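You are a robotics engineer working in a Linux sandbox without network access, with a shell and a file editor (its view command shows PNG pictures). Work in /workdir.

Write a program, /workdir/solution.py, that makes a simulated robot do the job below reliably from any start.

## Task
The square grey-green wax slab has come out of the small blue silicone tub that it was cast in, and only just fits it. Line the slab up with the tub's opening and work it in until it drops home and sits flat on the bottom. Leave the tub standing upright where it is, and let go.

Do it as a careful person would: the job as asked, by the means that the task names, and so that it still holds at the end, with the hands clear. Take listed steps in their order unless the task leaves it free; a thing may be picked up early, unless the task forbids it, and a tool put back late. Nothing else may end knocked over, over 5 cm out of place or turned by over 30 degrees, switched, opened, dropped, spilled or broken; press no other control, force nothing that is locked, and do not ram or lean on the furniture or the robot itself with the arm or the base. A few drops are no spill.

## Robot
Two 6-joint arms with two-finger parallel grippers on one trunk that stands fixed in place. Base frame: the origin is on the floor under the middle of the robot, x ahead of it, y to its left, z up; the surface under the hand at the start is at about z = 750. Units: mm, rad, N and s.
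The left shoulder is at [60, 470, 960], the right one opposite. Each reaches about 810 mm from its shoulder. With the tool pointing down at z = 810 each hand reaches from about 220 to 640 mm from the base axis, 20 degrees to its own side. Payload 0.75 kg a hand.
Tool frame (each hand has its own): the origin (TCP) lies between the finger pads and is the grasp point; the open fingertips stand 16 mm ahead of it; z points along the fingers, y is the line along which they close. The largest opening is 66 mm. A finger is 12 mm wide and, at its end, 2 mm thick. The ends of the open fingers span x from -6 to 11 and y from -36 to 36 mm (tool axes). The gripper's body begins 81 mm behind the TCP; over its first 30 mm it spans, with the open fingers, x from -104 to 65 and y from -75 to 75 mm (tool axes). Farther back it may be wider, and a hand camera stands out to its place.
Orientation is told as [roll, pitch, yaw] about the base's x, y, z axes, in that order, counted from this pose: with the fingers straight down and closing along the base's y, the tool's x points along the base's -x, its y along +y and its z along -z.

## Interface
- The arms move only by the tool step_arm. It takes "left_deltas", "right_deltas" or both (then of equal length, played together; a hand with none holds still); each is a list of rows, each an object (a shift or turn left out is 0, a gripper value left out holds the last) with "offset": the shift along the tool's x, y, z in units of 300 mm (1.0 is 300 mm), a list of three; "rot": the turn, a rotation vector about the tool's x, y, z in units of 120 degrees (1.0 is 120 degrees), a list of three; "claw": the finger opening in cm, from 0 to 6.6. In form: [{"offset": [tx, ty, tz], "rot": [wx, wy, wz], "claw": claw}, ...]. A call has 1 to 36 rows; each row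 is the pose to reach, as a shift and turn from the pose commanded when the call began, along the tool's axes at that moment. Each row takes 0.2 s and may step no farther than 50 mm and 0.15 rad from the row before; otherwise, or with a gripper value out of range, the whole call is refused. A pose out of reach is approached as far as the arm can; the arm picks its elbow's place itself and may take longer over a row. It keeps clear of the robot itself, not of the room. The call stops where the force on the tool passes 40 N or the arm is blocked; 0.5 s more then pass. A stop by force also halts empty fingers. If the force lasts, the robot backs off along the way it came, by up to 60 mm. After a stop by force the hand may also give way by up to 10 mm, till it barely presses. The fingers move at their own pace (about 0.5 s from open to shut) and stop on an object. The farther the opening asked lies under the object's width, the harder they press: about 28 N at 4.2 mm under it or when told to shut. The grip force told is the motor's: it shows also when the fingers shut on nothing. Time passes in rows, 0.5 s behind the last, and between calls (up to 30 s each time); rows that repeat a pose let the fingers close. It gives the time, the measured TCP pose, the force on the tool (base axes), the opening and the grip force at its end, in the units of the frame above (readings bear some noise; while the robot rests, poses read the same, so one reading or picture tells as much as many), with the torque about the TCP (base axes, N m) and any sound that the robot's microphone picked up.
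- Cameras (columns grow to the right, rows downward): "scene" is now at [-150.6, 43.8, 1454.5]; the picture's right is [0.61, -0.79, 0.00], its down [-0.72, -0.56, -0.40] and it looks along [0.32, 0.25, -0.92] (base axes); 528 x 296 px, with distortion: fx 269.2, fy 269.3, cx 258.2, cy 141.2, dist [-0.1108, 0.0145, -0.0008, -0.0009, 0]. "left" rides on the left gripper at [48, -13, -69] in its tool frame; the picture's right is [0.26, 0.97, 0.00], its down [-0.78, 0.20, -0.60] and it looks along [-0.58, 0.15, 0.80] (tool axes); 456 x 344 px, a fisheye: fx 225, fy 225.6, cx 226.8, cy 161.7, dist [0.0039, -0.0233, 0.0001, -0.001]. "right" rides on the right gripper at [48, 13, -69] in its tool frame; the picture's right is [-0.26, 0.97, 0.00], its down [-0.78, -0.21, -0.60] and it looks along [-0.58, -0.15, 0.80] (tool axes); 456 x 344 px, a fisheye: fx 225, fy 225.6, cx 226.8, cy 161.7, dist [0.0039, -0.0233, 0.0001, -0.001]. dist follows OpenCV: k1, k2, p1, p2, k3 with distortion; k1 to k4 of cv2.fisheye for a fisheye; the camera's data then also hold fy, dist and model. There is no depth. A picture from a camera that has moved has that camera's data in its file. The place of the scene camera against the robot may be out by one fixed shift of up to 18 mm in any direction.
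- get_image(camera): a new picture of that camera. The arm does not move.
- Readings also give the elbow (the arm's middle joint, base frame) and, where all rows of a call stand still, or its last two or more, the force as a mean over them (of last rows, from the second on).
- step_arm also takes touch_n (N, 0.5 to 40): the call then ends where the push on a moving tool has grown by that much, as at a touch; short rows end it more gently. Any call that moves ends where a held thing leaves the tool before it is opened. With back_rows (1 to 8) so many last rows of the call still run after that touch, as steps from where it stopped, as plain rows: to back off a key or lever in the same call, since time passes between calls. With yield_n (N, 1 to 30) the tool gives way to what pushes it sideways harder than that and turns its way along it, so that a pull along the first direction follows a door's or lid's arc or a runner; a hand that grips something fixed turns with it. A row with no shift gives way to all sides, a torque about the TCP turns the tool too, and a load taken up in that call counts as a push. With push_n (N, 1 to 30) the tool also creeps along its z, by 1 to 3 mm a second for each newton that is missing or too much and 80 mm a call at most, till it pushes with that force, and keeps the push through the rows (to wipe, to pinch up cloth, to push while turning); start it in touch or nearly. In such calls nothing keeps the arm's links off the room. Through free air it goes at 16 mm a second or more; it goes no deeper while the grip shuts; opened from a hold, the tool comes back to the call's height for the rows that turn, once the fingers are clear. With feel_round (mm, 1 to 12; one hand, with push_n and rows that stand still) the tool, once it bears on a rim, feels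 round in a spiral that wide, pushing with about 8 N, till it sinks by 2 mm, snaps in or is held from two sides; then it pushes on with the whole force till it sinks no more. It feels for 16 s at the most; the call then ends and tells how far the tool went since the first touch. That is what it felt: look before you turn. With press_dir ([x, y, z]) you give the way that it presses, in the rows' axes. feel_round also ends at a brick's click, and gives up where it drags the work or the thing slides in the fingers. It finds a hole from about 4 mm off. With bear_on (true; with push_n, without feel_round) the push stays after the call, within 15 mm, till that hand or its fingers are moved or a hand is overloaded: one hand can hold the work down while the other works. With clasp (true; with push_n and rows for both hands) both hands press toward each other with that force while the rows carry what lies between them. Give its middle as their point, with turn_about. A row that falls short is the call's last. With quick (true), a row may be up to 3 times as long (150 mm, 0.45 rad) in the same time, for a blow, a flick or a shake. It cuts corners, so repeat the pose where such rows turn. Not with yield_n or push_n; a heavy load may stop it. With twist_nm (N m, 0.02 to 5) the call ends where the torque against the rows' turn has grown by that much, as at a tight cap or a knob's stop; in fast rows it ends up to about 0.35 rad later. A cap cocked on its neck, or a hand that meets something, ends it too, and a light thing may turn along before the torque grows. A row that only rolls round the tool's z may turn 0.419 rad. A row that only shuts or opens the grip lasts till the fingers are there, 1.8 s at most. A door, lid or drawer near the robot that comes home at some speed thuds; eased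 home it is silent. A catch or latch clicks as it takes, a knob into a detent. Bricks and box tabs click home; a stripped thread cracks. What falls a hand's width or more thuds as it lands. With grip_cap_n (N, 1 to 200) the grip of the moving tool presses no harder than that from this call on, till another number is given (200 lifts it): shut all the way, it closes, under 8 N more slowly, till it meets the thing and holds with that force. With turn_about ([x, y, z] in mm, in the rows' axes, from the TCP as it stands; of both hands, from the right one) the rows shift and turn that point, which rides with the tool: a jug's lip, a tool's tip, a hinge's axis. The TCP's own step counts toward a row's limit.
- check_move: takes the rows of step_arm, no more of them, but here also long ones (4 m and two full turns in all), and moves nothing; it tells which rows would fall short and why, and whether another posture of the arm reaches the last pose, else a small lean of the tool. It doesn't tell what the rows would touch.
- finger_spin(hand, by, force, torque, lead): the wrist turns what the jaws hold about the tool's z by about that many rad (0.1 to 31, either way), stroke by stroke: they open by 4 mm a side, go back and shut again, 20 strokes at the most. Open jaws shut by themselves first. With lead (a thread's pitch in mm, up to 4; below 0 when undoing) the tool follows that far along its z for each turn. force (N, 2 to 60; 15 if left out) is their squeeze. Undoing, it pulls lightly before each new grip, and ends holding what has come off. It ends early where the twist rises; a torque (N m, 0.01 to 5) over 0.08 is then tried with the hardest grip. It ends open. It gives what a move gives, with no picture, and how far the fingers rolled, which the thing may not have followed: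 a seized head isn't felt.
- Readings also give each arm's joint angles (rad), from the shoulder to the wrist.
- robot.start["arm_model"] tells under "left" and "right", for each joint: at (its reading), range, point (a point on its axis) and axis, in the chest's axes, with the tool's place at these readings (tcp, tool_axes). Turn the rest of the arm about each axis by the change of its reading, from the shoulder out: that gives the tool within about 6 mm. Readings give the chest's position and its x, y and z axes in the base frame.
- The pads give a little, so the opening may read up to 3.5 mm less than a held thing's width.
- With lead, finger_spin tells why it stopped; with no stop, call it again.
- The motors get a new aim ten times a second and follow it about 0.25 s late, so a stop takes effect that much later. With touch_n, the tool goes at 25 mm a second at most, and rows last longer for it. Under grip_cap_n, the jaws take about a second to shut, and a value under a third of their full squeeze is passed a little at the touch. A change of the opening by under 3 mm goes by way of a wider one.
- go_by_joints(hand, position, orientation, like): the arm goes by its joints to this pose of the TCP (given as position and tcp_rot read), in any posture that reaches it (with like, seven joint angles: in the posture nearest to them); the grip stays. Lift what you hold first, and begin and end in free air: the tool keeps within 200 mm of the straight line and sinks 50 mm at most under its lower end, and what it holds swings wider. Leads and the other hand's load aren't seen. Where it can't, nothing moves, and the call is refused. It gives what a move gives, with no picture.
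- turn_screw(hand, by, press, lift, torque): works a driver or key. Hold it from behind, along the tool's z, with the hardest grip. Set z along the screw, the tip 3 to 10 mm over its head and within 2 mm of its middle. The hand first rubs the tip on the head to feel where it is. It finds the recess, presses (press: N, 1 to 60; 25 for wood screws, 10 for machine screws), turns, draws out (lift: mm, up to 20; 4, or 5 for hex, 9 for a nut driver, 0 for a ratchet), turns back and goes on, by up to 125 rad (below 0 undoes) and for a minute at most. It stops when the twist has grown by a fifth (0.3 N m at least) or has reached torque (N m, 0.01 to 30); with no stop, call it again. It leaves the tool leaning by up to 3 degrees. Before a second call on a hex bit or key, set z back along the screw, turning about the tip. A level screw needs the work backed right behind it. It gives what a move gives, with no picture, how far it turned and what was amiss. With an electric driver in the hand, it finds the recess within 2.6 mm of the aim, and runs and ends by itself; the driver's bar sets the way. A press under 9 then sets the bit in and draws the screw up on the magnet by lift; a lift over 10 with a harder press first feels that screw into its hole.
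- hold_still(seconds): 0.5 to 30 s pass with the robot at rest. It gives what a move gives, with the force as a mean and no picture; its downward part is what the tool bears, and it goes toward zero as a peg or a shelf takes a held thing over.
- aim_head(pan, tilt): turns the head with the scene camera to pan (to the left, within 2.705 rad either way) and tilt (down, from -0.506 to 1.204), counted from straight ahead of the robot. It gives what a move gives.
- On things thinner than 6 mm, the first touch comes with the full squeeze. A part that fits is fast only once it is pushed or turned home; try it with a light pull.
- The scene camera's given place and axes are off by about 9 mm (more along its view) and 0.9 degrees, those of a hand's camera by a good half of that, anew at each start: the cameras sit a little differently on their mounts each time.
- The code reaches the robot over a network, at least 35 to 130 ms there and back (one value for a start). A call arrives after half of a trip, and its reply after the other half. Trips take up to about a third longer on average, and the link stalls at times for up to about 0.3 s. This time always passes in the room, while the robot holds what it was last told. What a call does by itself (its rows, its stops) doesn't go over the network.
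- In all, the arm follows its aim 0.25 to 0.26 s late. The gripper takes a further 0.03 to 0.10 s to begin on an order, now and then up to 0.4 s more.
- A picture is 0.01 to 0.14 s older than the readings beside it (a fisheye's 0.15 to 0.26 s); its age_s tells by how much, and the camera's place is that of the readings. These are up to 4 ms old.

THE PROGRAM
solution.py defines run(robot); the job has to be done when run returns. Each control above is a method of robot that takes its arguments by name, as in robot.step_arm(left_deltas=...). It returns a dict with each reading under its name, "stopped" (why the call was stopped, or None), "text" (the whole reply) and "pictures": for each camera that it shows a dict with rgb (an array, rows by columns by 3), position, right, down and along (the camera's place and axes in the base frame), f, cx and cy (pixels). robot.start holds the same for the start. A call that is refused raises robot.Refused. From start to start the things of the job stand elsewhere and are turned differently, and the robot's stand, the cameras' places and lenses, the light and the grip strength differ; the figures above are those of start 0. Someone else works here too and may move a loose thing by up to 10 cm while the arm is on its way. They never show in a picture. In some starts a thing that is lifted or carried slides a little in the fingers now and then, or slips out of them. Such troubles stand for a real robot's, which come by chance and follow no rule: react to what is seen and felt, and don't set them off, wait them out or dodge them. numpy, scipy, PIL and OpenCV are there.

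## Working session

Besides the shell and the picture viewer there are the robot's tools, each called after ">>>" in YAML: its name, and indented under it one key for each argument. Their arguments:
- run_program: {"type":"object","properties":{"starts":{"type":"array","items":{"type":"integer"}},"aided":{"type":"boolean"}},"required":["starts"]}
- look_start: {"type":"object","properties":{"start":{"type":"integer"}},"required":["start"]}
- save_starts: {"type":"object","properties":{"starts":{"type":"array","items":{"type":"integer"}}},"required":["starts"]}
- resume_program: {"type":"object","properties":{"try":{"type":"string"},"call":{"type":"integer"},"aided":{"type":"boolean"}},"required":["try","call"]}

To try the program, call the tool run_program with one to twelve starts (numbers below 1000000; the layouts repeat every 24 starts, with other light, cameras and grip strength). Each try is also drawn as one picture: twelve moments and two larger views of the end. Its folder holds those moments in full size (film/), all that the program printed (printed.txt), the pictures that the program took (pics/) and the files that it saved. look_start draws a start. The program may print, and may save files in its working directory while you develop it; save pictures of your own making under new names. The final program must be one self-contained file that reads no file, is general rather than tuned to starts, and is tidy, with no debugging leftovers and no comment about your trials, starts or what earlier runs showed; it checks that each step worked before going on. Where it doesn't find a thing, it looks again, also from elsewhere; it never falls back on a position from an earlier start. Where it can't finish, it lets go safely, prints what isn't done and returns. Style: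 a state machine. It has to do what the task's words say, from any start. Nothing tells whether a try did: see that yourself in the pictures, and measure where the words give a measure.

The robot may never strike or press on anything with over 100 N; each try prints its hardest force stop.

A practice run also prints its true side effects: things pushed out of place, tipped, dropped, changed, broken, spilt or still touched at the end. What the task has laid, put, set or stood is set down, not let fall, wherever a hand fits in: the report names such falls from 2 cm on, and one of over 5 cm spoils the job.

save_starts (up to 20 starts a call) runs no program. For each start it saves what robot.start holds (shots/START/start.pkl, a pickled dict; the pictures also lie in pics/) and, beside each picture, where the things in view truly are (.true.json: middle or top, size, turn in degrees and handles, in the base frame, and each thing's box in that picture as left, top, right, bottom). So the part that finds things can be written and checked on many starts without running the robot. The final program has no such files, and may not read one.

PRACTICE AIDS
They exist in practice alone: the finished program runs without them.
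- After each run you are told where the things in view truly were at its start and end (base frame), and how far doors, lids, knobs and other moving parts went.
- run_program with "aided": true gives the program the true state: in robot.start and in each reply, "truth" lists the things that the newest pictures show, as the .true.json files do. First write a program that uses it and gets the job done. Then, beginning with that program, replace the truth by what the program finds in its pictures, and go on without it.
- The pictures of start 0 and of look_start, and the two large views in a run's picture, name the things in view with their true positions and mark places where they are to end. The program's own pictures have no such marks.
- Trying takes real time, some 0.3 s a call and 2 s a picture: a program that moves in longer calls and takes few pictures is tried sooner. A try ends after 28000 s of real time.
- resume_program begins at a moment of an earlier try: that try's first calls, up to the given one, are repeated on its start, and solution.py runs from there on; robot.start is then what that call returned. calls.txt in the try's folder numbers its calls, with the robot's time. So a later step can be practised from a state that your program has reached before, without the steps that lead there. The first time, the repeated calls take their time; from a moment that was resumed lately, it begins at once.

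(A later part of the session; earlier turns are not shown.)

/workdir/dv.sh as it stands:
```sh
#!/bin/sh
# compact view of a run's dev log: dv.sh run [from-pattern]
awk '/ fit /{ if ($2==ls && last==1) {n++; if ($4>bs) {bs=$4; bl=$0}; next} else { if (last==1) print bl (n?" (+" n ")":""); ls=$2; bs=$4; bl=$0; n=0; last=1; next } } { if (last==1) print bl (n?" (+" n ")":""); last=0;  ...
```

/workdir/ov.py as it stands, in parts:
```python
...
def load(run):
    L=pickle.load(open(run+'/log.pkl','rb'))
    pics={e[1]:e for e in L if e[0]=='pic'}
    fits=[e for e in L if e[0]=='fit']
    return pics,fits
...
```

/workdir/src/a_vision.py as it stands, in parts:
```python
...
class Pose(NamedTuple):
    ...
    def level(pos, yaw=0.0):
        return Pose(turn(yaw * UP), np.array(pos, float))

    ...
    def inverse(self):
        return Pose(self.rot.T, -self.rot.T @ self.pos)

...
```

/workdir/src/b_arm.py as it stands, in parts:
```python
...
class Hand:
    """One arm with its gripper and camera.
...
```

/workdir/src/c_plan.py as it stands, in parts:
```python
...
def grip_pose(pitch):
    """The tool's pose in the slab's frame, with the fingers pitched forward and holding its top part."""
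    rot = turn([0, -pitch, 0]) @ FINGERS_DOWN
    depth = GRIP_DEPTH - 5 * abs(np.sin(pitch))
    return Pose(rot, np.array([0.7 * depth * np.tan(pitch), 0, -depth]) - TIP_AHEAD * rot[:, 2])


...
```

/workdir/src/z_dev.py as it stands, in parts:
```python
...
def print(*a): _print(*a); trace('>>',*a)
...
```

>>> run_program:
  starts: [18,19,20,21,22,23,3,6,7]
  aided: true

```text
start 18: the program ran to its end; ended at 66 s after 34 calls; force stops 0; side effects: none; picture: runs/011_start18/film.png
truly, at the start (base frame, mm): grey-green wax slab middle [356.0, 36.0, 759.0], turned 61.0 degrees; blue tub top [415.0, -75.0, 754.0], turned -85.0 degrees; blue silicone tub middle [415.0, -75.0, 764.0], turned -85.0 degrees; seven-cup succulent mould middle [611.0, -13.0, 836.0], turned -80.0 degrees; pink heart mould middle [634.0, -191.0, 756.0], turned -87.0 degrees; kitchen scale tare button middle [589.0, 120.0, 769.0], slid to -0.0 (shut 0.0, open 2.0); tool case lid middle [673.0, -25.0, 815.0], turned to -0.0 degrees (shut 0.0, open 100.0); white tool case middle [673.0, -25.0, 778.0], turned -90.0 degrees; lime wax heart middle [726.0, -283.0, 810.0], turned 159.0 degrees; flat daisy mould middle [623.0, -411.0, 755.0], turned -77.0 degrees; ochre wax heart middle [716.0, -252.0, 754.0], turned 110.0 degrees; green wax cactus middle [728.0, -195.0, 764.0], turned -82.0 degrees; rose-shaped wax succulent middle [701.0, -318.0, 759.0], turned -90.0 degrees; round candle glass middle [610.0, 310.0, 773.0], turned -90.0 degrees; tulip glass of lime hearts middle [736.0, -289.0, 777.0], turned -39.0 degrees; pointed wax succulent middle [702.0, -349.0, 758.0], turned -90.0 degrees
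truly, at the end (base frame, mm): grey-green wax slab middle [415.0, -76.0, 763.0], turned 5.0 degrees; blue tub top [415.0, -75.0, 754.0], turned -85.0 degrees; blue silicone tub middle [415.0, -75.0, 764.0], turned -85.0 degrees; round candle glass middle [610.0, 310.0, 773.0], turned -90.0 degrees; brown mailer box middle [602.0, 450.0, 763.0], turned -88.0 degrees; small flower mould middle [584.0, -483.0, 756.0], turned -65.0 degrees; flat daisy mould middle [623.0, -411.0, 755.0], turned -77.0 degrees; cactus mould middle [588.0, -538.0, 769.0], turned -90.0 degrees; kitchen scale tare button middle [589.0, 120.0, 769.0], slid to -0.0 (shut 0.0, open 2.0); pink heart mould middle [634.0, -191.0, 756.0], turned -87.0 degrees; round candle glass middle [700.0, 315.0, 773.0], turned -90.0 degrees; heat dial middle [628.0, -584.0, 778.0], turned to 0.0 degrees (shut 0.0, open 252.0); pointed wax succulent middle [702.0, -349.0, 758.0], turned -90.0 degrees; rose-shaped wax succulent middle [701.0, -318.0, 759.0], turned -90.0 degrees; white tissue middle [371.0, -758.0, 794.0], its own corners [[328.0, -749.0, 772.0], [338.0, -784.0, 779.0], [417.0, -773.0, 784.0], [402.0, -745.0, 763.0]], 47% lying open
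truly, parts that move: kitchen scale tare button slides from 0 (shut) to 2 (open) mm: -0 at the start, -0 to -0 on the way, -0 at the end; tool case lid turns from 0 (shut) to 100 (open) degrees: -0 at the start, -0 to -0 on the way, -0 at the end; heat dial turns from 0 (shut) to 252 (open) degrees: 0 at the start, 0 to 0 on the way, 0 at the end
inspect [ 0.2 -0.5 -5.6] 0.4 [0.5 0.1]
Done: the slab sits flat on the bottom of the tub.

start 19: the program ran to its end; ended at 165 s after 75 calls; force stops 0; side effects: none; picture: runs/011_start19/film.png
truly, at the start (base frame, mm): grey-green wax slab middle [350.0, 143.0, 759.0], turned 97.0 degrees; blue tub top [417.0, -81.0, 754.0], turned -120.0 degrees; blue silicone tub middle [417.0, -81.0, 764.0], turned -120.0 degrees; seven-cup succulent mould middle [611.0, -63.0, 836.0], turned -80.0 degrees; tool case lid middle [673.0, -75.0, 815.0], turned to -0.0 degrees (shut 0.0, open 100.0); white tool case middle [673.0, -75.0, 778.0], turned -90.0 degrees; pink heart mould middle [634.0, -241.0, 756.0], turned -87.0 degrees; round candle glass middle [610.0, 260.0, 773.0], turned -90.0 degrees
truly, at the end (base frame, mm): grey-green wax slab middle [416.0, -75.0, 763.0], turned 59.0 degrees; blue tub top [416.0, -76.0, 754.0], turned -121.0 degrees; blue silicone tub middle [416.0, -76.0, 764.0], turned -121.0 degrees; brown mailer box middle [602.0, 400.0, 763.0], turned -88.0 degrees; round candle glass middle [610.0, 260.0, 773.0], turned -90.0 degrees; flat daisy mould middle [623.0, -461.0, 755.0], turned -77.0 degrees; small flower mould middle [585.0, -533.0, 756.0], turned -65.0 degrees; pink heart mould middle [634.0, -241.0, 756.0], turned -87.0 degrees; cactus mould middle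 [588.0, -588.0, 769.0], turned -90.0 degrees; seven-cup succulent mould middle [611.0, -63.0, 836.0], turned -80.0 degrees; kitchen scale tare button middle [589.0, 70.0, 769.0], slid to -0.0 (shut 0.0, open 2.0); ink pad middle [650.0, 545.0, 758.0], turned -90.0 degrees; rose-shaped wax succulent middle [701.0, -368.0, 759.0], turned -90.0 degrees; round candle glass middle [700.0, 265.0, 773.0], turned -90.0 degrees
truly, parts that move: tool case lid turns from 0 (shut) to 100 (open) degrees: -0 at the start, -0 to -0 on the way, -0 at the end; kitchen scale tare button slides from 0 (shut) to 2 (open) mm: -0 at the start, -0 to -0 on the way, -0 at the end
insert: the slab doesn't come into line with the tub
inspect [ 1.  -0.4 -5.4] 1.6 [1.1 0.1]
Done: the slab sits flat on the bottom of the tub.

start 20: the program ran to its end; ended at 102 s after 60 calls; force stops 0; side effects: none; picture: runs/011_start20/film.png
truly, at the start (base frame, mm): grey-green wax slab middle [435.0, 191.0, 759.0], turned -86.0 degrees; blue tub top [388.0, -158.0, 754.0], turned 23.0 degrees; blue silicone tub middle [388.0, -158.0, 764.0], turned 23.0 degrees; kitchen scale tare button middle [589.0, 70.0, 769.0], slid to -0.0 (shut 0.0, open 2.0); round candle glass middle [610.0, 260.0, 773.0], turned -90.0 degrees; seven-cup succulent mould middle [611.0, -63.0, 836.0], turned -80.0 degrees; kitchen scale middle [675.0, 125.0, 759.0], turned -90.0 degrees; tabbed wick middle [650.0, 315.0, 785.0], turned -90.0 degrees; tool case lid middle [673.0, -75.0, 815.0], turned to -0.0 degrees (shut 0.0, open 100.0); round candle glass middle [700.0, 265.0, 773.0], turned -90.0 degrees; brown mailer box middle [602.0, 400.0, 763.0], turned -88.0 degrees; tabbed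 wick middle [682.0, 327.0, 785.0], turned -90.0 degrees; white tool case middle [673.0, -75.0, 778.0], turned -90.0 degrees; pink heart mould middle [634.0, -241.0, 756.0], turned -87.0 degrees; tabbed wick middle [714.0, 339.0, 785.0], turned -90.0 degrees; rubber stamp middle [710.0, 400.0, 789.0], turned -85.0 degrees
truly, at the end (base frame, mm): grey-green wax slab middle [387.0, -158.0, 763.0], turned -156.0 degrees; blue tub top [388.0, -158.0, 754.0], turned 23.0 degrees; blue silicone tub middle [388.0, -158.0, 764.0], turned 23.0 degrees; brown mailer box middle [602.0, 400.0, 763.0], turned -88.0 degrees; round candle glass middle [610.0, 260.0, 773.0], turned -90.0 degrees; flat daisy mould middle [623.0, -461.0, 755.0], turned -77.0 degrees; pink heart mould middle [634.0, -241.0, 756.0], turned -87.0 degrees; small flower mould middle [584.0, -533.0, 756.0], turned -65.0 degrees; cactus mould middle [587.0, -588.0, 769.0], turned -90.0 degrees; seven-cup succulent mould middle [611.0, -63.0, 836.0], turned -80.0 degrees; ink pad middle [650.0, 545.0, 758.0], turned -90.0 degrees; rose-shaped wax succulent middle [701.0, -368.0, 759.0], turned -90.0 degrees; round candle glass middle [700.0, 265.0, 773.0], turned -90.0 degrees
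truly, parts that move: kitchen scale tare button slides from 0 (shut) to 2 (open) mm: -0 at the start, -0 to -0 on the way, -0 at the end; tool case lid turns from 0 (shut) to 100 (open) degrees: -0 at the start, -0 to -0 on the way, -0 at the end
inspect [ 0.1 -0.1 -5.9] 1.4 [0.1 0.1]
Done: the slab sits flat on the bottom of the tub.

start 21: the program ran to its end; ended at 58 s after 32 calls; force stops 0; side effects: none; picture: runs/011_start21/film.png
truly, at the start (base frame, mm): grey-green wax slab middle [454.0, 184.0, 759.0], turned -53.0 degrees; blue tub top [414.0, 33.0, 754.0], turned -126.0 degrees; blue silicone tub middle [414.0, 33.0, 764.0], turned -126.0 degrees; round candle glass middle [560.0, 310.0, 773.0], turned -90.0 degrees; seven-cup succulent mould middle [561.0, -13.0, 836.0], turned -80.0 degrees; tabbed wick middle [600.0, 365.0, 785.0], turned -90.0 degrees; brown mailer box middle [552.0, 450.0, 763.0], turned -88.0 degrees; tabbed wick middle [632.0, 377.0, 785.0], turned -90.0 degrees; kitchen scale tare button middle [539.0, 120.0, 769.0], slid to -0.0 (shut 0.0, open 2.0); round candle glass middle [650.0, 315.0, 773.0], turned -90.0 degrees; tool case lid middle [623.0, -25.0, 815.0], turned to -0.0 degrees (shut 0.0, open 100.0); kitchen scale middle [625.0, 175.0, 759.0], turned -90.0 degrees; rubber stamp middle [660.0, 450.0, 789.0], turned -85.0 degrees; white tool case middle [623.0, -25.0, 778.0], turned -90.0 degrees; pink heart mould middle [584.0, -191.0, 756.0], turned -87.0 degrees; order card middle [728.0, 316.0, 751.0], its own corners [[701.0, 356.0, 750.0], [701.0, 276.0, 750.0], [755.0, 276.0, 750.0], [756.0, 356.0, 750.0]], 100% lying open
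truly, at the end (base frame, mm): grey-green wax slab middle [414.0, 34.0, 763.0], turned -125.0 degrees; blue tub top [414.0, 33.0, 754.0], turned -125.0 degrees; round candle glass middle [560.0, 310.0, 773.0], turned -90.0 degrees; small flower mould middle [535.0, -483.0, 756.0], turned -65.0 degrees; brown mailer box middle [552.0, 450.0, 763.0], turned -88.0 degrees; flat daisy mould middle [573.0, -411.0, 755.0], turned -77.0 degrees; cactus mould middle [538.0, -538.0, 769.0], turned -90.0 degrees; blue silicone tub middle [414.0, 33.0, 764.0], turned -125.0 degrees; pink heart mould middle [584.0, -191.0, 756.0], turned -87.0 degrees; round candle glass middle [650.0, 315.0, 773.0], turned -90.0 degrees; rose-shaped wax succulent middle [651.0, -318.0, 759.0], turned -90.0 degrees; pointed wax succulent middle [652.0, -349.0, 758.0], turned -90.0 degrees; lime wax heart middle [676.0, -283.0, 810.0], turned 159.0 degrees; tabbed wick middle [664.0, 389.0, 785.0], turned -90.0 degrees; kitchen scale middle [625.0, 175.0, 759.0], turned -90.0 degrees; plump-leaved wax succulent middle [667.0, -378.0, 757.0], turned -90.0 degrees
truly, parts that move: kitchen scale tare button slides from 0 (shut) to 2 (open) mm: -0 at the start, -0 to -0 on the way, -0 at the end; tool case lid turns from 0 (shut) to 100 (open) degrees: -0 at the start, -0 to -0 on the way, -0 at the end; heat dial turns from 0 (shut) to 252 (open) degrees: 0 at the start, 0 to 0 on the way, 0 at the end
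inspect [ 0.6 -0.1 -4.6] 1.4 [0.6 0.4]
Done: the slab sits flat on the bottom of the tub.

start 22: the program ran to its end; ended at 97 s after 52 calls; force stops 0; side effects: none; picture: runs/011_start22/film.png
truly, at the start (base frame, mm): grey-green wax slab middle [373.0, 133.0, 759.0], turned 17.0 degrees; blue tub top [419.0, -136.0, 754.0], turned 21.0 degrees; blue silicone tub middle [419.0, -136.0, 764.0], turned 21.0 degrees; seven-cup succulent mould middle [561.0, -113.0, 836.0], turned -80.0 degrees; tool case lid middle [623.0, -125.0, 815.0], turned to -0.0 degrees (shut 0.0, open 100.0); pink heart mould middle [584.0, -291.0, 756.0], turned -87.0 degrees; white tool case middle [623.0, -125.0, 778.0], turned -90.0 degrees; kitchen scale tare button middle [539.0, 20.0, 769.0], slid to -0.0 (shut 0.0, open 2.0); green wax cactus middle [678.0, -295.0, 764.0], turned -82.0 degrees; plain white heart tealight middle [699.0, -204.0, 764.0], turned -90.0 degrees; lime wax heart middle [676.0, -383.0, 810.0], turned 159.0 degrees; ochre wax heart middle [666.0, -352.0, 754.0], turned 110.0 degrees; lime wax heart middle [696.0, -380.0, 808.0], turned 27.0 degrees; kitchen scale middle [625.0, 75.0, 759.0], turned -90.0 degrees; plain white heart tealight middle [726.0, -264.0, 764.0], turned -90.0 degrees; round candle glass middle [560.0, 210.0, 773.0], turned -90.0 degrees
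truly, at the end (base frame, mm): grey-green wax slab middle [420.0, -135.0, 763.0], turned -69.0 degrees; blue tub top [419.0, -136.0, 754.0], turned 21.0 degrees; blue silicone tub middle [419.0, -136.0, 764.0], turned 21.0 degrees; brown mailer box middle [552.0, 350.0, 763.0], turned -88.0 degrees; round candle glass middle [560.0, 210.0, 773.0], turned -90.0 degrees; pink heart mould middle [584.0, -291.0, 756.0], turned -87.0 degrees; tabbed wick middle [600.0, 265.0, 785.0], turned -90.0 degrees; seven-cup succulent mould middle [561.0, -113.0, 836.0], turned -80.0 degrees; ink pad middle [600.0, 495.0, 758.0], turned -90.0 degrees; flat daisy mould middle [573.0, -511.0, 755.0], turned -77.0 degrees; tabbed wick middle [632.0, 277.0, 785.0], turned -90.0 degrees; rubber stamp middle [660.0, 350.0, 789.0], turned -85.0 degrees; lime wax heart middle [676.0, -383.0, 810.0], turned 159.0 degrees; tabbed wick middle [664.0, 289.0, 785.0], turned -90.0 degrees; tool case lid middle [623.0, -125.0, 815.0], turned to -0.0 degrees (shut 0.0, open 100.0); rose-shaped wax succulent middle [651.0, -418.0, 759.0], turned -90.0 degrees
truly, parts that move: tool case lid turns from 0 (shut) to 100 (open) degrees: -0 at the start, -0 to -0 on the way, -0 at the end; kitchen scale tare button slides from 0 (shut) to 2 (open) mm: -0 at the start, -0 to -0 on the way, -0 at the end
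inspect [ 1.7  0.7 -5.5] 0.6 [1.8 0.3]
Done: the slab sits flat on the bottom of the tub.

start 23: the program ran to its end; ended at 103 s after 52 calls; force stops 0; side effects: none; picture: runs/011_start23/film.png
truly, at the start (base frame, mm): grey-green wax slab middle [468.0, 199.0, 759.0], turned 137.0 degrees; blue tub top [414.0, -139.0, 754.0], turned -163.0 degrees; blue silicone tub middle [414.0, -139.0, 764.0], turned -163.0 degrees; seven-cup succulent mould middle [611.0, -63.0, 836.0], turned -80.0 degrees; kitchen scale tare button middle [589.0, 70.0, 769.0], slid to -0.0 (shut 0.0, open 2.0); tool case lid middle [673.0, -75.0, 815.0], turned to -0.0 degrees (shut 0.0, open 100.0); round candle glass middle [610.0, 260.0, 773.0], turned -90.0 degrees; pink heart mould middle [634.0, -241.0, 756.0], turned -87.0 degrees; white tool case middle [673.0, -75.0, 778.0], turned -90.0 degrees; tabbed wick middle [650.0, 315.0, 785.0], turned -90.0 degrees; kitchen scale middle [675.0, 125.0, 759.0], turned -90.0 degrees; brown mailer box middle [602.0, 400.0, 763.0], turned -88.0 degrees; tabbed wick middle [682.0, 327.0, 785.0], turned -90.0 degrees; round candle glass middle [700.0, 265.0, 773.0], turned -90.0 degrees; green wax cactus middle [728.0, -245.0, 764.0], turned -82.0 degrees; plain white heart tealight middle [749.0, -153.0, 764.0], turned -90.0 degrees
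truly, at the end (base frame, mm): grey-green wax slab middle [412.0, -138.0, 763.0], turned 107.0 degrees; blue tub top [414.0, -139.0, 754.0], turned -163.0 degrees; blue silicone tub middle [414.0, -139.0, 764.0], turned -163.0 degrees; brown mailer box middle [602.0, 400.0, 763.0], turned -88.0 degrees; round candle glass middle [610.0, 260.0, 773.0], turned -90.0 degrees; flat daisy mould middle [623.0, -461.0, 755.0], turned -77.0 degrees; small flower mould middle [585.0, -533.0, 756.0], turned -65.0 degrees; pink heart mould middle [634.0, -241.0, 756.0], turned -87.0 degrees; cactus mould middle [588.0, -588.0, 769.0], turned -90.0 degrees; seven-cup succulent mould middle [611.0, -63.0, 836.0], turned -80.0 degrees; kitchen scale tare button middle [589.0, 70.0, 769.0], slid to -0.0 (shut 0.0, open 2.0); ink pad middle [650.0, 545.0, 758.0], turned -90.0 degrees; rose-shaped wax succulent middle [701.0, -368.0, 759.0], turned -90.0 degrees
truly, parts that move: kitchen scale tare button slides from 0 (shut) to 2 (open) mm: -0 at the start, -0 to -0 on the way, -0 at the end; tool case lid turns from 0 (shut) to 100 (open) degrees: -0 at the start, -0 to -0 on the way, -0 at the end
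inspect [-0.3  1.  -5.4] 0.8 [1.  0.1]
Done: the slab sits flat on the bottom of the tub.

start 3: the program ran to its end; ended at 103 s after 53 calls; force stops 0; side effects: none; picture: runs/011_start3/film.png
truly, at the start (base frame, mm): grey-green wax slab middle [402.0, 140.0, 759.0], turned -179.0 degrees; blue tub top [308.0, -104.0, 754.0], turned 93.0 degrees; seven-cup succulent mould middle [511.0, -113.0, 836.0], turned -80.0 degrees; blue silicone tub middle [308.0, -104.0, 764.0], turned 93.0 degrees; tool case lid middle [573.0, -125.0, 815.0], turned to -0.0 degrees (shut 0.0, open 100.0); kitchen scale tare button middle [489.0, 20.0, 769.0], slid to -0.0 (shut 0.0, open 2.0); white tool case middle [573.0, -125.0, 778.0], turned -90.0 degrees; pink heart mould middle [534.0, -291.0, 756.0], turned -87.0 degrees; round candle glass middle [510.0, 210.0, 773.0], turned -90.0 degrees; kitchen scale middle [575.0, 75.0, 759.0], turned -90.0 degrees; plain white heart tealight middle [649.0, -204.0, 764.0], turned -90.0 degrees; black plastic spacer middle [648.0, -237.0, 753.0], turned -174.0 degrees; green wax cactus middle [628.0, -295.0, 764.0], turned -82.0 degrees; tabbed wick middle [550.0, 265.0, 785.0], turned -90.0 degrees; plain white heart tealight middle [676.0, -264.0, 764.0], turned -90.0 degrees; orange daisy heart tealight middle [694.0, -230.0, 764.0], turned -90.0 degrees
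truly, at the end (base frame, mm): grey-green wax slab middle [307.0, -105.0, 763.0], turned 93.0 degrees; blue tub top [308.0, -104.0, 754.0], turned 93.0 degrees; brown mailer box middle [502.0, 350.0, 763.0], turned -88.0 degrees; blue silicone tub middle [308.0, -104.0, 764.0], turned 93.0 degrees; pink heart mould middle [534.0, -291.0, 756.0], turned -87.0 degrees; round candle glass middle [510.0, 210.0, 773.0], turned -90.0 degrees; seven-cup succulent mould middle [511.0, -113.0, 836.0], turned -80.0 degrees; flat daisy mould middle [523.0, -511.0, 755.0], turned -77.0 degrees; ink pad middle [550.0, 495.0, 758.0], turned -90.0 degrees; lime wax heart middle [626.0, -383.0, 810.0], turned 159.0 degrees; rubber stamp middle [610.0, 350.0, 789.0], turned -85.0 degrees; small flower mould middle [484.0, -583.0, 756.0], turned -65.0 degrees; rose-shaped wax succulent middle [601.0, -418.0, 759.0], turned -90.0 degrees; tool case lid middle [573.0, -125.0, 815.0], turned to -0.0 degrees (shut 0.0, open 100.0); ochre wax heart middle [616.0, -352.0, 754.0], turned 110.0 degrees; pointed wax succulent middle [602.0, -449.0, 758.0], turned -90.0 degrees
truly, parts that move: tool case lid turns from 0 (shut) to 100 (open) degrees: -0 at the start, -0 to -0 on the way, -0 at the end; kitchen scale tare button slides from 0 (shut) to 2 (open) mm: -0 at the start, -0 to -0 on the way, -0 at the end
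inspect [-0.  -1.2 -6.2] 0.6 [1.2 0.2]
Done: the slab sits flat on the bottom of the tub.

start 6: the program ran to its end; ended at 62 s after 32 calls; force stops 0; side effects: none; picture: runs/011_start6/film.png
truly, at the start (base frame, mm): grey-green wax slab middle [404.0, 60.0, 759.0], turned 115.0 degrees; blue tub top [348.0, -68.0, 754.0], turned 104.0 degrees; seven-cup succulent mould middle [511.0, -63.0, 836.0], turned -80.0 degrees; blue silicone tub middle [348.0, -68.0, 764.0], turned 104.0 degrees; tool case lid middle [573.0, -75.0, 815.0], turned to -0.0 degrees (shut 0.0, open 100.0); pink heart mould middle [534.0, -241.0, 756.0], turned -87.0 degrees; white tool case middle [573.0, -75.0, 778.0], turned -90.0 degrees; green wax cactus middle [628.0, -245.0, 764.0], turned -82.0 degrees; kitchen scale tare button middle [489.0, 70.0, 769.0], slid to -0.0 (shut 0.0, open 2.0); lime wax heart middle [626.0, -333.0, 810.0], turned 159.0 degrees; plain white heart tealight middle [649.0, -154.0, 764.0], turned -90.0 degrees; ochre wax heart middle [616.0, -302.0, 754.0], turned 110.0 degrees; lime wax heart middle [646.0, -330.0, 808.0], turned 27.0 degrees; tulip glass of lime hearts middle [636.0, -339.0, 777.0], turned -39.0 degrees; rose-shaped wax succulent middle [601.0, -368.0, 759.0], turned -90.0 degrees; plain white heart tealight middle [676.0, -214.0, 764.0], turned -90.0 degrees
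truly, at the end (base frame, mm): grey-green wax slab middle [348.0, -68.0, 763.0], turned 104.0 degrees; blue tub top [348.0, -68.0, 754.0], turned 104.0 degrees; brown mailer box middle [502.0, 400.0, 763.0], turned -88.0 degrees; round candle glass middle [510.0, 260.0, 773.0], turned -90.0 degrees; pink heart mould middle [534.0, -241.0, 756.0], turned -87.0 degrees; flat daisy mould middle [523.0, -461.0, 755.0], turned -77.0 degrees; blue silicone tub middle [348.0, -68.0, 764.0], turned 104.0 degrees; small flower mould middle [484.0, -533.0, 756.0], turned -65.0 degrees; lime wax heart middle [626.0, -333.0, 810.0], turned 159.0 degrees; rose-shaped wax succulent middle [601.0, -368.0, 759.0], turned -90.0 degrees; round candle glass middle [600.0, 265.0, 773.0], turned -90.0 degrees; rubber stamp middle [610.0, 400.0, 789.0], turned -85.0 degrees; seven-cup succulent mould middle [511.0, -63.0, 836.0], turned -80.0 degrees; cactus mould middle [487.0, -588.0, 769.0], turned -90.0 degrees; pointed wax succulent middle [602.0, -399.0, 758.0], turned -90.0 degrees; ink pad middle [550.0, 545.0, 758.0], turned -90.0 degrees
truly, parts that move: tool case lid turns from 0 (shut) to 100 (open) degrees: -0 at the start, -0 to -0 on the way, -0 at the end; kitchen scale tare button slides from 0 (shut) to 2 (open) mm: -0 at the start, -0 to -0 on the way, -0 at the end
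inspect [ 0.8  0.3 -5.5] 0.3 [0.8 0.1]
Done: the slab sits flat on the bottom of the tub.

start 7: the program ran to its end; ended at 57 s after 32 calls; force stops 0; side effects: none; picture: runs/011_start7/film.png
truly, at the start (base frame, mm): grey-green wax slab middle [372.0, 51.0, 759.0], turned 32.0 degrees; blue tub top [338.0, -160.0, 754.0], turned -164.0 degrees; blue silicone tub middle [338.0, -160.0, 764.0], turned -164.0 degrees; seven-cup succulent mould middle [611.0, -113.0, 836.0], turned -80.0 degrees; kitchen scale tare button middle [589.0, 20.0, 769.0], slid to -0.0 (shut 0.0, open 2.0); round candle glass middle [610.0, 210.0, 773.0], turned -90.0 degrees; tool case lid middle [673.0, -125.0, 815.0], turned to -0.0 degrees (shut 0.0, open 100.0); kitchen scale middle [675.0, 75.0, 759.0], turned -90.0 degrees; pink heart mould middle [634.0, -291.0, 756.0], turned -87.0 degrees; white tool case middle [673.0, -125.0, 778.0], turned -90.0 degrees; brown mailer box middle [602.0, 350.0, 763.0], turned -88.0 degrees; round candle glass middle [700.0, 215.0, 773.0], turned -90.0 degrees
truly, at the end (base frame, mm): grey-green wax slab middle [339.0, -159.0, 763.0], turned 16.0 degrees; blue tub top [338.0, -160.0, 754.0], turned -164.0 degrees; blue silicone tub middle [338.0, -160.0, 764.0], turned -164.0 degrees; brown mailer box middle [602.0, 350.0, 763.0], turned -88.0 degrees; round candle glass middle [610.0, 210.0, 773.0], turned -90.0 degrees; pink heart mould middle [634.0, -291.0, 756.0], turned -87.0 degrees; seven-cup succulent mould middle [611.0, -113.0, 836.0], turned -80.0 degrees; ink pad middle [650.0, 495.0, 758.0], turned -90.0 degrees; flat daisy mould middle [623.0, -511.0, 755.0], turned -77.0 degrees;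 rubber stamp middle [710.0, 350.0, 789.0], turned -85.0 degrees
truly, parts that move: kitchen scale tare button slides from 0 (shut) to 2 (open) mm: -0 at the start, -0 to -0 on the way, -0 at the end; tool case lid turns from 0 (shut) to 100 (open) degrees: -0 at the start, -0 to -0 on the way, -0 at the end
inspect [ 1.5  0.4 -5.6] 0.1 [1.6 0.1]
Done: the slab sits flat on the bottom of the tub.
```

```bash
cd /workdir; python3 sm.py runs/011_*; ./dv.sh runs/011_start19 | sed -n '1,200p' | grep -v "^fit" | cut -c1-190
```

```text
011_start18 r16F minshare s0.86 t0.69 F24 stops0 snd0 takes3 ins3 last('0.1', '1.9') heldrange[0.3 0.  2.5 0.4 0.7] 
011_start19 l24F minshare s0.75 t0.61 F36 stops0 snd0 takes3 ins22 last('2.2', '1.0') heldrange[0.4 0.2 1.1 0.2 0.6] recover
011_start20 l16T r8F minshare s0.93 t0.71 F25 stops1 snd0 takes7 ins5 last('0.1', '2.9') heldrange[0.5 1.4 1.4 0.7 8.8] set_down
011_start21 l8F minshare s0.93 t0.90 F25 stops0 snd0 takes3 ins2 last('0.2', '3.0') heldrange[0.1 0.  0.3 0.2 0.4] 
011_start22 l8T r16F minshare s0.77 t0.67 F22 stops1 snd0 takes6 ins2 last('0.4', '3.7') heldrange[1.7 0.6 0.4 0.3 8.5] set_down
011_start23 l16T r16F minshare s0.84 t0.76 F25 stops1 snd0 takes6 ins2 last('1.5', '1.9') heldrange[1.8 0.6 0.4 0.3 1.1] set_down
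011_start3 l8T r8F minshare s0.86 t0.75 F24 stops1 snd0 takes6 ins2 last('1.0', '2.4') heldrange[0.5 0.3 1.6 0.6 0.5] set_down
011_start6 r24F minshare s0.81 t0.83 F28 stops0 snd0 takes3 ins2 last('1.0', '3.4') heldrange[0.2 0.1 0.  0.3 0.4] 
011_start7 r16F minshare s0.88 t0.82 F21 stops0 snd0 takes3 ins2 last('0.8', '3.0') heldrange[0.1 0.  0.1 0.1 0.2] 
== survey
#2 pic scene slab [350.0, 143.0, 759.0] y97.0 t0  tub [417.0, -81.0, 764.0] y-120.0 t0
== plan
#3 t7.4 move right [ 300. -338.  950.] err [-1.4  0.2  4.9] [ 1.2 -0.8  0.1] F[10.2, 6.1, 2.4] gap65.8
#4 t11.2 move left [335. -37. 885.] err [ 1.5 -0.1  2.8] [ 0.1 -0.3 -0.1] F[-3.2, 9.2, 2.3] gap65.9
#5 pic left slab [350.0, 143.0, 759.0] y97.0 t0  tub [417.0, -81.0, 764.0] y-120.0 t0
#6 t15.6 move left [409. -53. 826.] err [-1.2 -0.1 -0.2] [ 0.  -0.  -0.2] F[-13.1, 23.0, 1.0] gap65.9
#7 pic left slab [350.0, 143.0, 759.0] y97.0 t0  tub [417.0, -81.0, 764.0] y-120.0 t0
== find_slab left pitch24 relay=False
#8 t18.1 move left [386. -42. 880.] err [-0.4  1.7 -5.9] [0.5 0.6 0.1] F[12.9, -21.2, -3.7] gap65.9
#9 t21.5 move left [277. 143. 876.] err [ 0.6 -1.   5.1] [-0.5 -0.4 -0. ] F[7.0, -13.3, -5.5] gap65.9
#10 pic left slab [350.0, 143.0, 759.0] y97.0 t0  tub [417.0, -81.0, 764.0] y-120.0 t0
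== take left pitch24 relay=False
#11 t25.2 move left [332. 158. 833.] err [-0.3 -1.9 -0.1] [-0.6  0.1  0.3] F[-7.0, 9.1, 5.0] gap65.9
#12 pic left slab [350.0, 143.0, 759.0] y97.0 t0  tub [417.0, -81.0, 764.0] y-120.0 t0
take: 65 mm short, [-1.5  0.1 -1.3] off, turned 0.0
#13 t27.7 move left [350. 159. 797.] err [ 0.5 -0.4  1.9] [-0.  -0.2 -0.1] F[-5.6, 8.1, 5.0] gap65.9
#14 pic left slab [350.0, 143.0, 759.0] y97.0 t0  tub [417.0, -81.0, 764.0] y-120.0 t0
take: 24 mm short, [-0.6  0.1  0.7] off, turned 0.1
#15 t29.8 move left [360. 161. 776.] err [-1.  -0.4 -0.1] [-0.  -0.2 -0. ] F[-6.7, 9.1, 4.7] gap65.9
#16 pic left slab [350.0, 143.0, 759.0] y97.0 t0  tub [417.0, -81.0, 764.0] y-120.0 t0
take: 0 mm short, [-0.9  0.2 -0.5] off, turned 0.1
== lift left pitch24 relay=False held [ 1.9 -0.2 -8.2] yaw-0.1 lean24.2
#18 t33.9 move left [360. 160. 819.] err [ 0.1  1.6 -0.6] [0.3 0.2 0. ] F[0.0, -0.6, -9.6] gap53.6
#19 pic left slab [352.0, 145.0, 803.0] y97.0 t0  tub [417.0, -81.0, 764.0] y-120.0 t0
== find_tub left pitch24 relay=False held [ 1.7  0.2 -8.2] yaw0.1 lean24.4
#20 t39.8 move left [428. -67. 814.] err [ 0.8  0.5 -3.5] [ 0.4  0.1 -0. ] F[-16.2, 27.5, 0.8] gap53.6
#21 pic left slab [421.0, -81.0, 799.0] y61.0 t1  tub [417.0, -81.0, 764.0] y-120.0 t0
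== insert left pitch24 relay=False held [ 2.   0.2 -8.3] yaw0.3 lean23.9
#22 t44.7 move left [424. -67. 803.] err [-0.2  0.3 -4.4] [0.1 0.4 0.1] F[16.1, -25.6, -4.7] gap53.6
#23 pic left slab [416.0, -81.0, 787.0] y61.0 t1  tub [417.0, -81.0, 764.0] y-120.0 t0
insert: 4 mm over the rim, 0.4 mm off, tips 8.1, turned 0.1, leaning 0.3
#24 t49.6 move left [424. -66. 793.] err [-0.7  0.9 -3. ] [ 0.3  0.1 -0.1] F[-15.9, 26.8, 2.2] gap53.6
#25 pic left slab [416.0, -80.0, 778.0] y61.0 t1  tub [417.0, -81.0, 764.0] y-120.0 t0
insert: -6 mm over the rim, 0.8 mm off, tips -0.9, turned 0.0, leaning 0.5
#26 t55.5 move left [422. -65. 793.] err [ 0.3  1.6 -4. ] [0.4 0.2 0. ] F[17.7, -30.1, -6.5] gap53.6
#27 pic left slab [415.0, -79.0, 778.0] y60.0 t0  tub [417.0, -80.0, 764.0] y-120.0 t0
insert: -6 mm over the rim, 1.8 mm off, tips -1.1, turned 0.4, leaning 0.5
#28 t59.9 move left [424. -65. 793.] err [-0.2  0.6 -2.7] [-0.   0.   0.3] F[17.4, -28.8, -6.9] gap53.6
#29 pic left slab [416.0, -79.0, 779.0] y60.0 t1  tub [417.0, -80.0, 764.0] y-120.0 t0
insert: -6 mm over the rim, 1.6 mm off, tips -0.3, turned 0.6, leaning 0.1
#30 t64.0 move left [422. -64. 793.] err [-1.3  0.4 -2.3] [ 0.2  0.1 -0.1] F[17.1, -27.6, -7.3] gap53.6
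#31 pic left slab [414.0, -78.0, 779.0] y60.0 t1  tub [417.0, -80.0, 764.0] y-120.0 t0
insert: -6 mm over the rim, 3.2 mm off, tips -0.1, turned 0.1, leaning 0.2
#32 t68.5 move left [424. -64. 793.] err [ 0.6 -1.1  5.3] [-0.3 -0.2  0.1] F[-15.5, 24.4, 1.6] gap53.6
#33 pic left slab [417.0, -80.0, 787.0] y60.0 t1  tub [417.0, -80.0, 764.0] y-120.0 t0
insert: -6 mm over the rim, 0.9 mm off, tips 7.5, turned 0.1, leaning 0.4
#34 t72.7 move left [424. -65. 793.] err [ 1.2 -0.8  4.6] [-0.5 -0.2 -0.2] F[-8.0, 11.8, 3.7] gap53.6
#35 pic left slab [418.0, -81.0, 786.0] y60.0 t1  tub [417.0, -80.0, 764.0] y-120.0 t0
insert: -6 mm over the rim, 1.4 mm off, tips 6.8, turned 0.3, leaning 0.7
#36 t77.4 move left [424. -65. 793.] err [ 1.  -0.3  2. ] [-0.3  0.1 -0.2] F[-13.0, 22.2, 2.6] gap53.6
#37 pic left slab [418.0, -80.0, 783.0] y60.0 t1  tub [417.0, -80.0, 764.0] y-120.0 t0
insert: -6 mm over the rim, 5.3 mm off, tips 10.3, turned 0.6, leaning 0.5
#38 t81.3 move left [428. -61. 797.] err [-1.4  0.7 -7.1] [ 0.3  0.1 -0.1] F[17.2, -29.5, -6.6] gap53.6
#39 pic left slab [419.0, -75.0, 778.0] y59.0 t0  tub [417.0, -79.0, 765.0] y-121.0 t2
insert: 4 mm over the rim, 3.9 mm off, tips -1.6, turned 1.4, leaning 0.4
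#40 t85.8 move left [425. -63. 805.] err [ 0.8  2.1 -2.4] [ 0.4  0.2 -0.1] F[0.8, 0.3, -8.2] gap53.6
#41 pic left slab [419.0, -76.0, 790.0] y61.0 t0  tub [418.0, -77.0, 764.0] y-121.0 t0
insert: 4 mm over the rim, 2.0 mm off, tips 12.3, turned 1.2, leaning 0.4
#42 t92.2 move left [424. -63. 793.] err [ 0.1 -1.   4.4] [-0.3 -0.4 -0.1] F[1.6, -2.0, 4.3] gap53.7
#43 pic left slab [417.0, -79.0, 785.0] y59.0 t1  tub [418.0, -77.0, 764.0] y-121.0 t0
insert: -7 mm over the rim, 2.9 mm off, tips 6.6, turned 0.4, leaning 0.5
#44 t97.6 move left [423. -61. 793.] err [-0.6 -1.  -2.4] [-0.1  0.2 -0.1] F[16.8, -27.6, -6.3] gap53.7
#45 pic left slab [416.0, -77.0, 778.0] y59.0 t0  tub [418.0, -77.0, 764.0] y-121.0 t0
insert: -7 mm over the rim, 2.1 mm off, tips -0.4, turned 0.4, leaning 0.2
#46 t101.6 move left [425. -62. 793.] err [ 0.5 -0.7  3.5] [ 0.1 -0.1  0.2] F[-15.8, 25.1, 2.3] gap53.7
#47 pic left slab [418.0, -78.0, 784.0] y59.0 t0  tub [418.0, -77.0, 764.0] y-121.0 t0
insert: -7 mm over the rim, 2.6 mm off, tips 5.9, turned 0.6, leaning 0.2
#48 t105.6 move left [423. -61. 793.] err [-1.4  0.8 -5.4] [0.3 0.3 0. ] F[17.4, -29.8, -7.0] gap53.7
#49 pic left slab [415.0, -75.0, 775.0] y59.0 t1  tub [418.0, -77.0, 764.0] y-121.0 t0
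insert: -7 mm over the rim, 1.1 mm off, tips -2.9, turned 0.5, leaning 0.5
>> insert: the slab doesn't come into line with the tub
== recover left pitch24 relay=False held [ 1.8  0.  -9.3] yaw0.2 lean23.9
#50 t110.2 move left [422. -60. 803.] err [ 0.6  0.6 -1.7] [0.3 0.  0. ] F[0.7, -1.5, -8.9] gap53.7
== find_tub left pitch24 relay=False held [ 1.8  0.  -9.3] yaw0.2 lean23.9
#51 t112.0 move left [426. -62. 815.] err [-0.1 -1.   3.1] [-0.5 -0.  -0. ] F[2.1, -2.7, -6.3] gap53.7
#52 pic left slab [418.0, -78.0, 806.0] y59.0 t1  tub [417.0, -76.0, 764.0] y-121.0 t0
== insert left pitch24 relay=False held [ 1.6  0.1 -9.1] yaw0.2 lean23.8
#53 t116.5 move left [424. -61. 804.] err [-0.3  0.6 -0.4] [ 0.2 -0.   0.1] F[-14.5, 24.7, 1.0] gap53.7
#54 pic left slab [416.0, -76.0, 791.0] y59.0 t0  tub [417.0, -76.0, 764.0] y-121.0 t0
insert: 4 mm over the rim, 0.8 mm off, tips 13.2, turned 0.3, leaning 0.3
#55 t121.2 move left [424. -60. 793.] err [ 0.9 -0.9  5.4] [-0.4 -0.1  0.1] F[0.0, -3.0, 5.3] gap53.7
#56 pic left slab [418.0, -77.0, 786.0] y59.0 t1  tub [417.0, -76.0, 764.0] y-121.0 t0
insert: -7 mm over the rim, 1.6 mm off, tips 7.6, turned 0.1, leaning 0.4
#57 t125.4 move left [424. -60. 793.] err [-1.2  0.7 -2.2] [-0.  -0.  -0.2] F[0.2, -1.7, 3.8] gap53.7
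#58 pic left slab [416.0, -75.0, 778.0] y59.0 t1  tub [417.0, -76.0, 764.0] y-121.0 t0
insert: -7 mm over the rim, 1.6 mm off, tips -0.4, turned 0.3, leaning 0.1
#59 t129.8 move left [424. -60. 793.] err [-0.4 -0.7  2. ] [0.1 0.3 0.1] F[-14.7, 24.4, 1.8] gap53.7
#60 pic left slab [417.0, -76.0, 782.0] y59.0 t1  tub [417.0, -75.0, 764.0] y-121.0 t0
insert: -7 mm over the rim, 2.3 mm off, tips 4.4, turned 0.3, leaning 0.3
#61 t134.2 move left [422. -59. 793.] err [-1.1  0.4 -6.1] [0.2 0.3 0.2] F[17.0, -29.3, -6.9] gap53.7
#62 pic left slab [414.0, -74.0, 775.0] y59.0 t1  tub [417.0, -76.0, 764.0] y-121.0 t0
insert: -7 mm over the rim, 1.2 mm off, tips -3.8, turned 0.4, leaning 1.4
#63 t137.6 move left [422. -59. 793.] err [-0.3  1.1 -3.8] [0.2 0.1 0.1] F[17.4, -27.8, -7.7] gap53.7
#64 pic left slab [415.0, -73.0, 777.0] y59.0 t1  tub [417.0, -75.0, 764.0] y-121.0 t0
insert: -7 mm over the rim, 2.7 mm off, tips -1.4, turned 0.1, leaning 1.1
#65 t142.1 move left [424. -60. 793.] err [-0.7 -0.7  4.4] [-0.1 -0.3 -0.4] F[-13.6, 22.1, 1.3] gap53.7
#66 pic left slab [416.0, -75.0, 785.0] y59.0 t1  tub [417.0, -75.0, 764.0] y-121.0 t0
insert: -7 mm over the rim, 2.0 mm off, tips 6.6, turned 0.0, leaning 0.3
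#67 t146.4 move left [422. -59. 793.] err [ 1.   0.9 -1.4] [0.  0.2 0.1] F[-7.4, 10.5, 3.2] gap53.7
#68 pic left slab [416.0, -73.0, 779.0] y59.0 t1  tub [417.0, -75.0, 764.0] y-121.0 t0
insert: -7 mm over the rim, 2.2 mm off, tips 1.0, turned 0.3, leaning 0.2
== release left pitch24 relay=False held [ 1.8  0.  -9.3] yaw0.3 lean24.0
#70 t152.8 move left [423. -57. 814.] err [ 0.2 -0.5  0.6] [-0.2  0.1  0.1] F[9.0, -16.4, -5.6] gap59.8
== inspect left pitch24 relay=False
#72 t156.7 move left [408. -51. 826.] err [ 0.7  0.7 -2.8] [ 0.3 -0.1 -0.2] F[15.1, -27.0, -4.8] gap65.9
#73 pic left slab [416.0, -75.0, 763.0] y59.0 t0  tub [416.0, -76.0, 764.0] y-121.0 t0
>> inspect [ 1.  -0.4 -5.4] 1.6 [1.1 0.1]
== finish left pitch24 relay=False
#74 t160.3 move left [386. -38. 880.] err [-1.2 -0.2  0.7] [0. 0. 0.] F[12.4, -21.1, -3.8] gap65.9
#75 t165.2 move left [300. 338. 950.] err [-2.8  0.1  5. ] [-1.1 -0.8 -0.2] F[10.4, -8.2, -1.1] gap65.9
>> Done: the slab sits flat on the bottom of the tub.
```

```bash
cd /workdir; cat > mv.py <<'E'
# truth jumps of slab (while on table) / tub between pictures, and in-hand changes
import sys,pickle,numpy as np,re
for run in sys.argv[1:]:
    try: L=pickle.load(open(run+'/log.pkl','rb'))
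    except Exception: continue
    last={}; out=[]
    for e in L:
        if e[0]!='pic': continue
        for t in e[4]:
            n=t['name']
            if n in('grey-green wax slab','blue silicone tub'):
                c=np.array(t['centre'])
                if n in last:
                    d=np.linalg.norm((c-last[n])[:2])
                    if d>4 and (n[0]=='b' or (c[2]<761 and last[n][2]<761)): out.append(f"#{e[1]} {n[-4:]} {last[n]}->{c}")
                last[n]=c
    if out: print(run,out)
E
python3 mv.py runs/007* runs/008* runs/009* runs/010* runs/011*
cat t_plan.py; python3 t_plan.py
```

```text
runs/007_start0 ['#29  tub [361.  18. 764.]->[362.  27. 764.]']
runs/009_start4 ['#57  tub [235.  10. 764.]->[239.   7. 801.]']
import pickle,json,sys,time
for f in 'a_vision b_arm c_plan'.split(): exec(open(f'src/{f}.py').read())
np.set_printoptions(linewidth=200,suppress=True,precision=0)
class R: pass
for s in range(24):
    r=R(); r.start=pickle.load(open(f'shots/{s}/start.pkl','rb')); T={t['name']:t for t in json.load(open(f'shots/{s}/pics/000_scene.true.json'))['things']}
    a,b=T['grey-green wax slab'],T['blue silicone tub']
    slab=Pose.level(a['centre'][:2]+[769],np.radians(a['yaw'])); tub=Pose.level(b['centre'][:2]+[778],np.radians(b['yaw']))
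    H=[Hand(r,'left'),Hand(r,'right')]; o=[]; t0=time.time()
    for i in range(3):
        l=plan_leg(H,slab,tub); g=l.stopover or tub
        sp=[l.hand.linkage.spare_reach(facing(p,y)@grip_pose(l.pitch)) for p,y in((slab,l.take_yaw),(g,l.put_yaw))]
        o.append(f'{l.hand.side} c{l.cost:.1f} p{np.degrees(l.pitch):.0f} yaw{np.degrees([l.take_yaw,l.put_yaw])} spare{np.array(sp)} {g.pos[:2]}')
        if not l.stopover: break
        slab=l.stopover
    print(s,a['centre'][:2],' -> '.join(o),round(time.time()-t0,1))
0 [252.0, 229.0] left c0.8 p0 yaw[ 10. -10.] spare[297.  62.] [361.  18.] 0.6
1 [350.0, 35.0] right c2.0 p8 yaw[-10. -20.] spare[ 33. 159.] [ 367. -132.] 0.3
2 [410.0, 197.0] left c0.7 p0 yaw[-44. -41.] spare[162. 128.] [293.  54.] 0.4
3 [402.0, 140.0] left c0.4 p8 yaw[ 1. 22.] spare[151.  67.] [353.  12.] -> right c0.4 p8 yaw[22.  3.] spare[ 65. 180.] [ 308. -104.] 0.7
4 [291.0, 120.0] left c1.9 p-8 yaw[ 39. -34.] spare[188.  89.] [235.  10.] 0.0
5 [369.0, 252.0] left c0.8 p-8 yaw[-22.  26.] spare[199. 140.] [238.  39.] 0.5
6 [404.0, 60.0] right c3.1 p24 yaw[25. 14.] spare[ 44. 173.] [348. -68.] 0.2
7 [372.0, 51.0] right c1.7 p16 yaw[32. 16.] spare[ 49. 237.] [ 338. -160.] 0.5
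8 [258.0, 163.0] left c0.2 p0 yaw[15. 22.] spare[240.  78.] [325.  13.] -> right c0.4 p8 yaw[ 22. -38.] spare[ 77. 113.] [369. -87.] 0.7
9 [432.0, 164.0] left c2.1 p16 yaw[-24.  -1.] spare[179.  40.] [309. -63.] 0.6
10 [302.0, 26.0] right c0.8 p0 yaw[-26.  -1.] spare[ 54. 131.] [ 444. -192.] 0.6
11 [355.0, 54.0] right c2.3 p16 yaw[  6. -11.] spare[ 36. 128.] [ 427. -118.] 0.4
12 [241.0, 39.0] right c2.3 p-8 yaw[-22.  43.] spare[ 66. 144.] [255. -82.] 0.0
13 [337.0, 2.0] right c1.2 p8 yaw[-10. -29.] spare[68. 52.] [427. -49.] 0.0
14 [377.0, -30.0] right c2.4 p8 yaw[-45.  26.] spare[ 58. 191.] [ 336. -127.] 0.0
15 [364.0, 174.0] left c0.1 p8 yaw[9. 3.] spare[198. 110.] [358.  55.] 0.0
16 [384.0, 86.0] left c0.4 p0 yaw[20. 43.] spare[103. 104.] [285.  22.] 0.0
17 [504.0, 94.0] left c3.3 p24 yaw[-13. -45.] spare[98. 46.] [498.  -3.] -> right c3.1 p24 yaw[ 45. -11.] spare[ 51. 136.] [ 487. -166.] 0.8
18 [356.0, 36.0] right c2.0 p16 yaw[61.  5.] spare[ 77. 115.] [415. -75.] 0.1
19 [350.0, 143.0] left c4.5 p24 yaw[  7. -30.] spare[211.  24.] [417. -81.] 0.6
20 [435.0, 191.0] left c1.4 p16 yaw[  4. -45.] spare[180.  64.] [407. -18.] -> right c0.8 p8 yaw[45. 23.] spare[ 65. 180.] [ 388. -158.] 1.0
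21 [454.0, 184.0] left c0.6 p8 yaw[ 37. -36.] spare[127.  71.] [414.  33.] 0.3
22 [373.0, 133.0] left c0.7 p8 yaw[ 17. -45.] spare[158.  68.] [394.  12.] -> right c1.2 p16 yaw[45. 21.] spare[ 76. 168.] [ 419. -136.] 1.1
23 [468.0, 199.0] left c1.9 p16 yaw[-43. -45.] spare[173.  59.] [436.  -4.] -> right c1.4 p16 yaw[45. 17.] spare[ 64. 172.] [ 414. -139.] 1.0
```

```bash
cd /workdir; cat > z.py <<'E'
import pickle,json,sys,glob,re
for f in 'a_vision b_arm c_plan'.split(): exec(open(f'src/{f}.py').read())
np.set_printoptions(linewidth=200,suppress=True,precision=2)
class R: pass
r=R(); r.start=pickle.load(open('shots/0/start.pkl','rb'))
for s in('left','right'):
    h=Hand(r,s); print(h.linkage.limits.T)
    for yaw in (-120,-90,-60,0,60,90,120):
        try: print(s,yaw,h.linkage.inverse(Pose.level([350,0,770],np.radians(yaw))@grip_pose(0.1),h.joints))
        except Setback: print(s,yaw,'no')
err=[]
for run in sorted(glob.glob('runs/01[01]_*')):
    L=pickle.load(open(run+'/log.pkl','rb'))
    e=[e for e in L if e[0]=='pic' and e[2]=='scene']
    k=next(i for i,x in enumerate(L) if x[0]=='fit')
    e=[x for x in L[:k] if x[0]=='pic' and x[2]=='scene'][-1]
    n=L[k][2]; fits=[x for x in L if x[0]=='fit' and x[1]==L[k][1]]; b=max(fits,key=lambda x:x[8])
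    T={t['name'][-4:].strip():t for t in e[4] if t['name'] in('grey-green wax slab','blue silicone tub')}
    print(run[5:],n,'scene-true',(L[k][4][1][:2]-T[n]['centre'][:2]).round(0),'hand-scene',(b[7][1]-L[k][4][1]).round(0))
E
python3 z.py; grep -h -m2 -i "gripper_force\|grip force" runs/011_start7/*.txt | head -5; head -c 900 runs/011_start7/calls.txt
```

```text
[[-3.05 -1.82  0.03 -3.05 -1.83 -3.05]
 [ 3.05  1.22  3.11  3.05  2.2   3.05]]
left -120 [ 0.98  0.89  1.12  0.1   1.09 -1.15]
left -90 [ 1.    0.86  1.17  0.06  1.02 -0.6 ]
left -60 [ 1.02  0.85  1.2   0.    1.   -0.03]
left 0 [ 1.05  0.89  1.12 -0.1   1.08  1.09]
left 60 [ 1.05  0.97  0.96 -0.09  1.27  2.13]
left 90 [ 1.04  1.01  0.89 -0.05  1.34  2.62]
left 120 no
[[-3.05 -1.82  0.03 -3.05 -1.83 -3.05]
 [ 3.05  1.22  3.11  3.05  2.2   3.05]]
right -120 no
right -90 [ 1.04  1.01  0.89 -0.05  1.34  2.62]
right -60 [ 1.05  0.97  0.96 -0.09  1.27  2.13]
right 0 [ 1.05  0.89  1.12 -0.1   1.08  1.09]
right 60 [ 1.02  0.85  1.2   0.    1.   -0.03]
right 90 [ 1.    0.86  1.17  0.06  1.02 -0.6 ]
right 120 [ 0.98  0.89  1.12  0.1   1.09 -1.16]
010_start10 tub scene-true [30. -8.] hand-scene [-26.  15.   2.]
010_start11 tub scene-true [21. -2.] hand-scene [-14.  -2.   1.]
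010_start12 tub scene-true [-1.  8.] hand-scene [-1. -7. -0.]
010_start13 tub scene-true [ 9. -1.] hand-scene [ -3. -17.   3.]
010_start14 tub scene-true [6. 1.] hand-scene [-7.  5.  0.]
010_start16 tub scene-true [  3. -14.] hand-scene [5. 3. 3.]
010_start17 slab scene-true [4. 6.] hand-scene [ -1. -14.   3.]
010_start9 tub scene-true [ 5. -5.] hand-scene [-11.  -2.  -1.]
011_start18 tub scene-true [ 23. -19.] hand-scene [-26.  33.   3.]
011_start19 tub scene-true [-7.  1.] hand-scene [ 16.  21. -10.]
011_start20 slab scene-true [29. -3.] hand-scene [-26.   0.   0.]
011_start21 tub scene-true [ 0. -5.] hand-scene [ 4. 12. -2.]
011_start22 slab scene-true [25. 11.] hand-scene [-29. -13.  -4.]
011_start23 slab scene-true [28. 11.] hand-scene [-17. -12.   4.]
011_start3 slab scene-true [26.  2.] hand-scene [-20.   9.  -3.]
011_start6 tub scene-true [20.  0.] hand-scene [-18.   2.   3.]
011_start7 tub scene-true [42.  6.] hand-scene [-42.  -3.   1.]
1 1.3 s aim_head
2 1.3 s get_image
3 7.2 s step_arm
4 10.4 s step_arm
5 10.5 s get_image
6 14.3 s step_arm
7 14.3 s get_image
8 16.6 s step_arm
9 19.8 s step_arm
10 19.9 s get_image
11 23.2 s step_arm
12 23.2 s get_image
13 25.5 s step_arm
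14 25.5 s get_image
15 28.0 s step_arm
16 28.1 s get_image
17 29.7 s step_arm
18 32.1 s step_arm
19 32.2 s get_image
20 37.6 s step_arm
21 37.7 s get_image
22 39.8 s step_arm
23 39.9 s get_image
24 43.7 s step_arm
25 43.7 s get_image
26 45.5 s step_arm
27 47.7 s step_arm
28 49.5 s step_arm
29 51.2 s step_arm
30 51.3 s get_image
31 53.6 s step_arm
32 56.8 s step_arm
```

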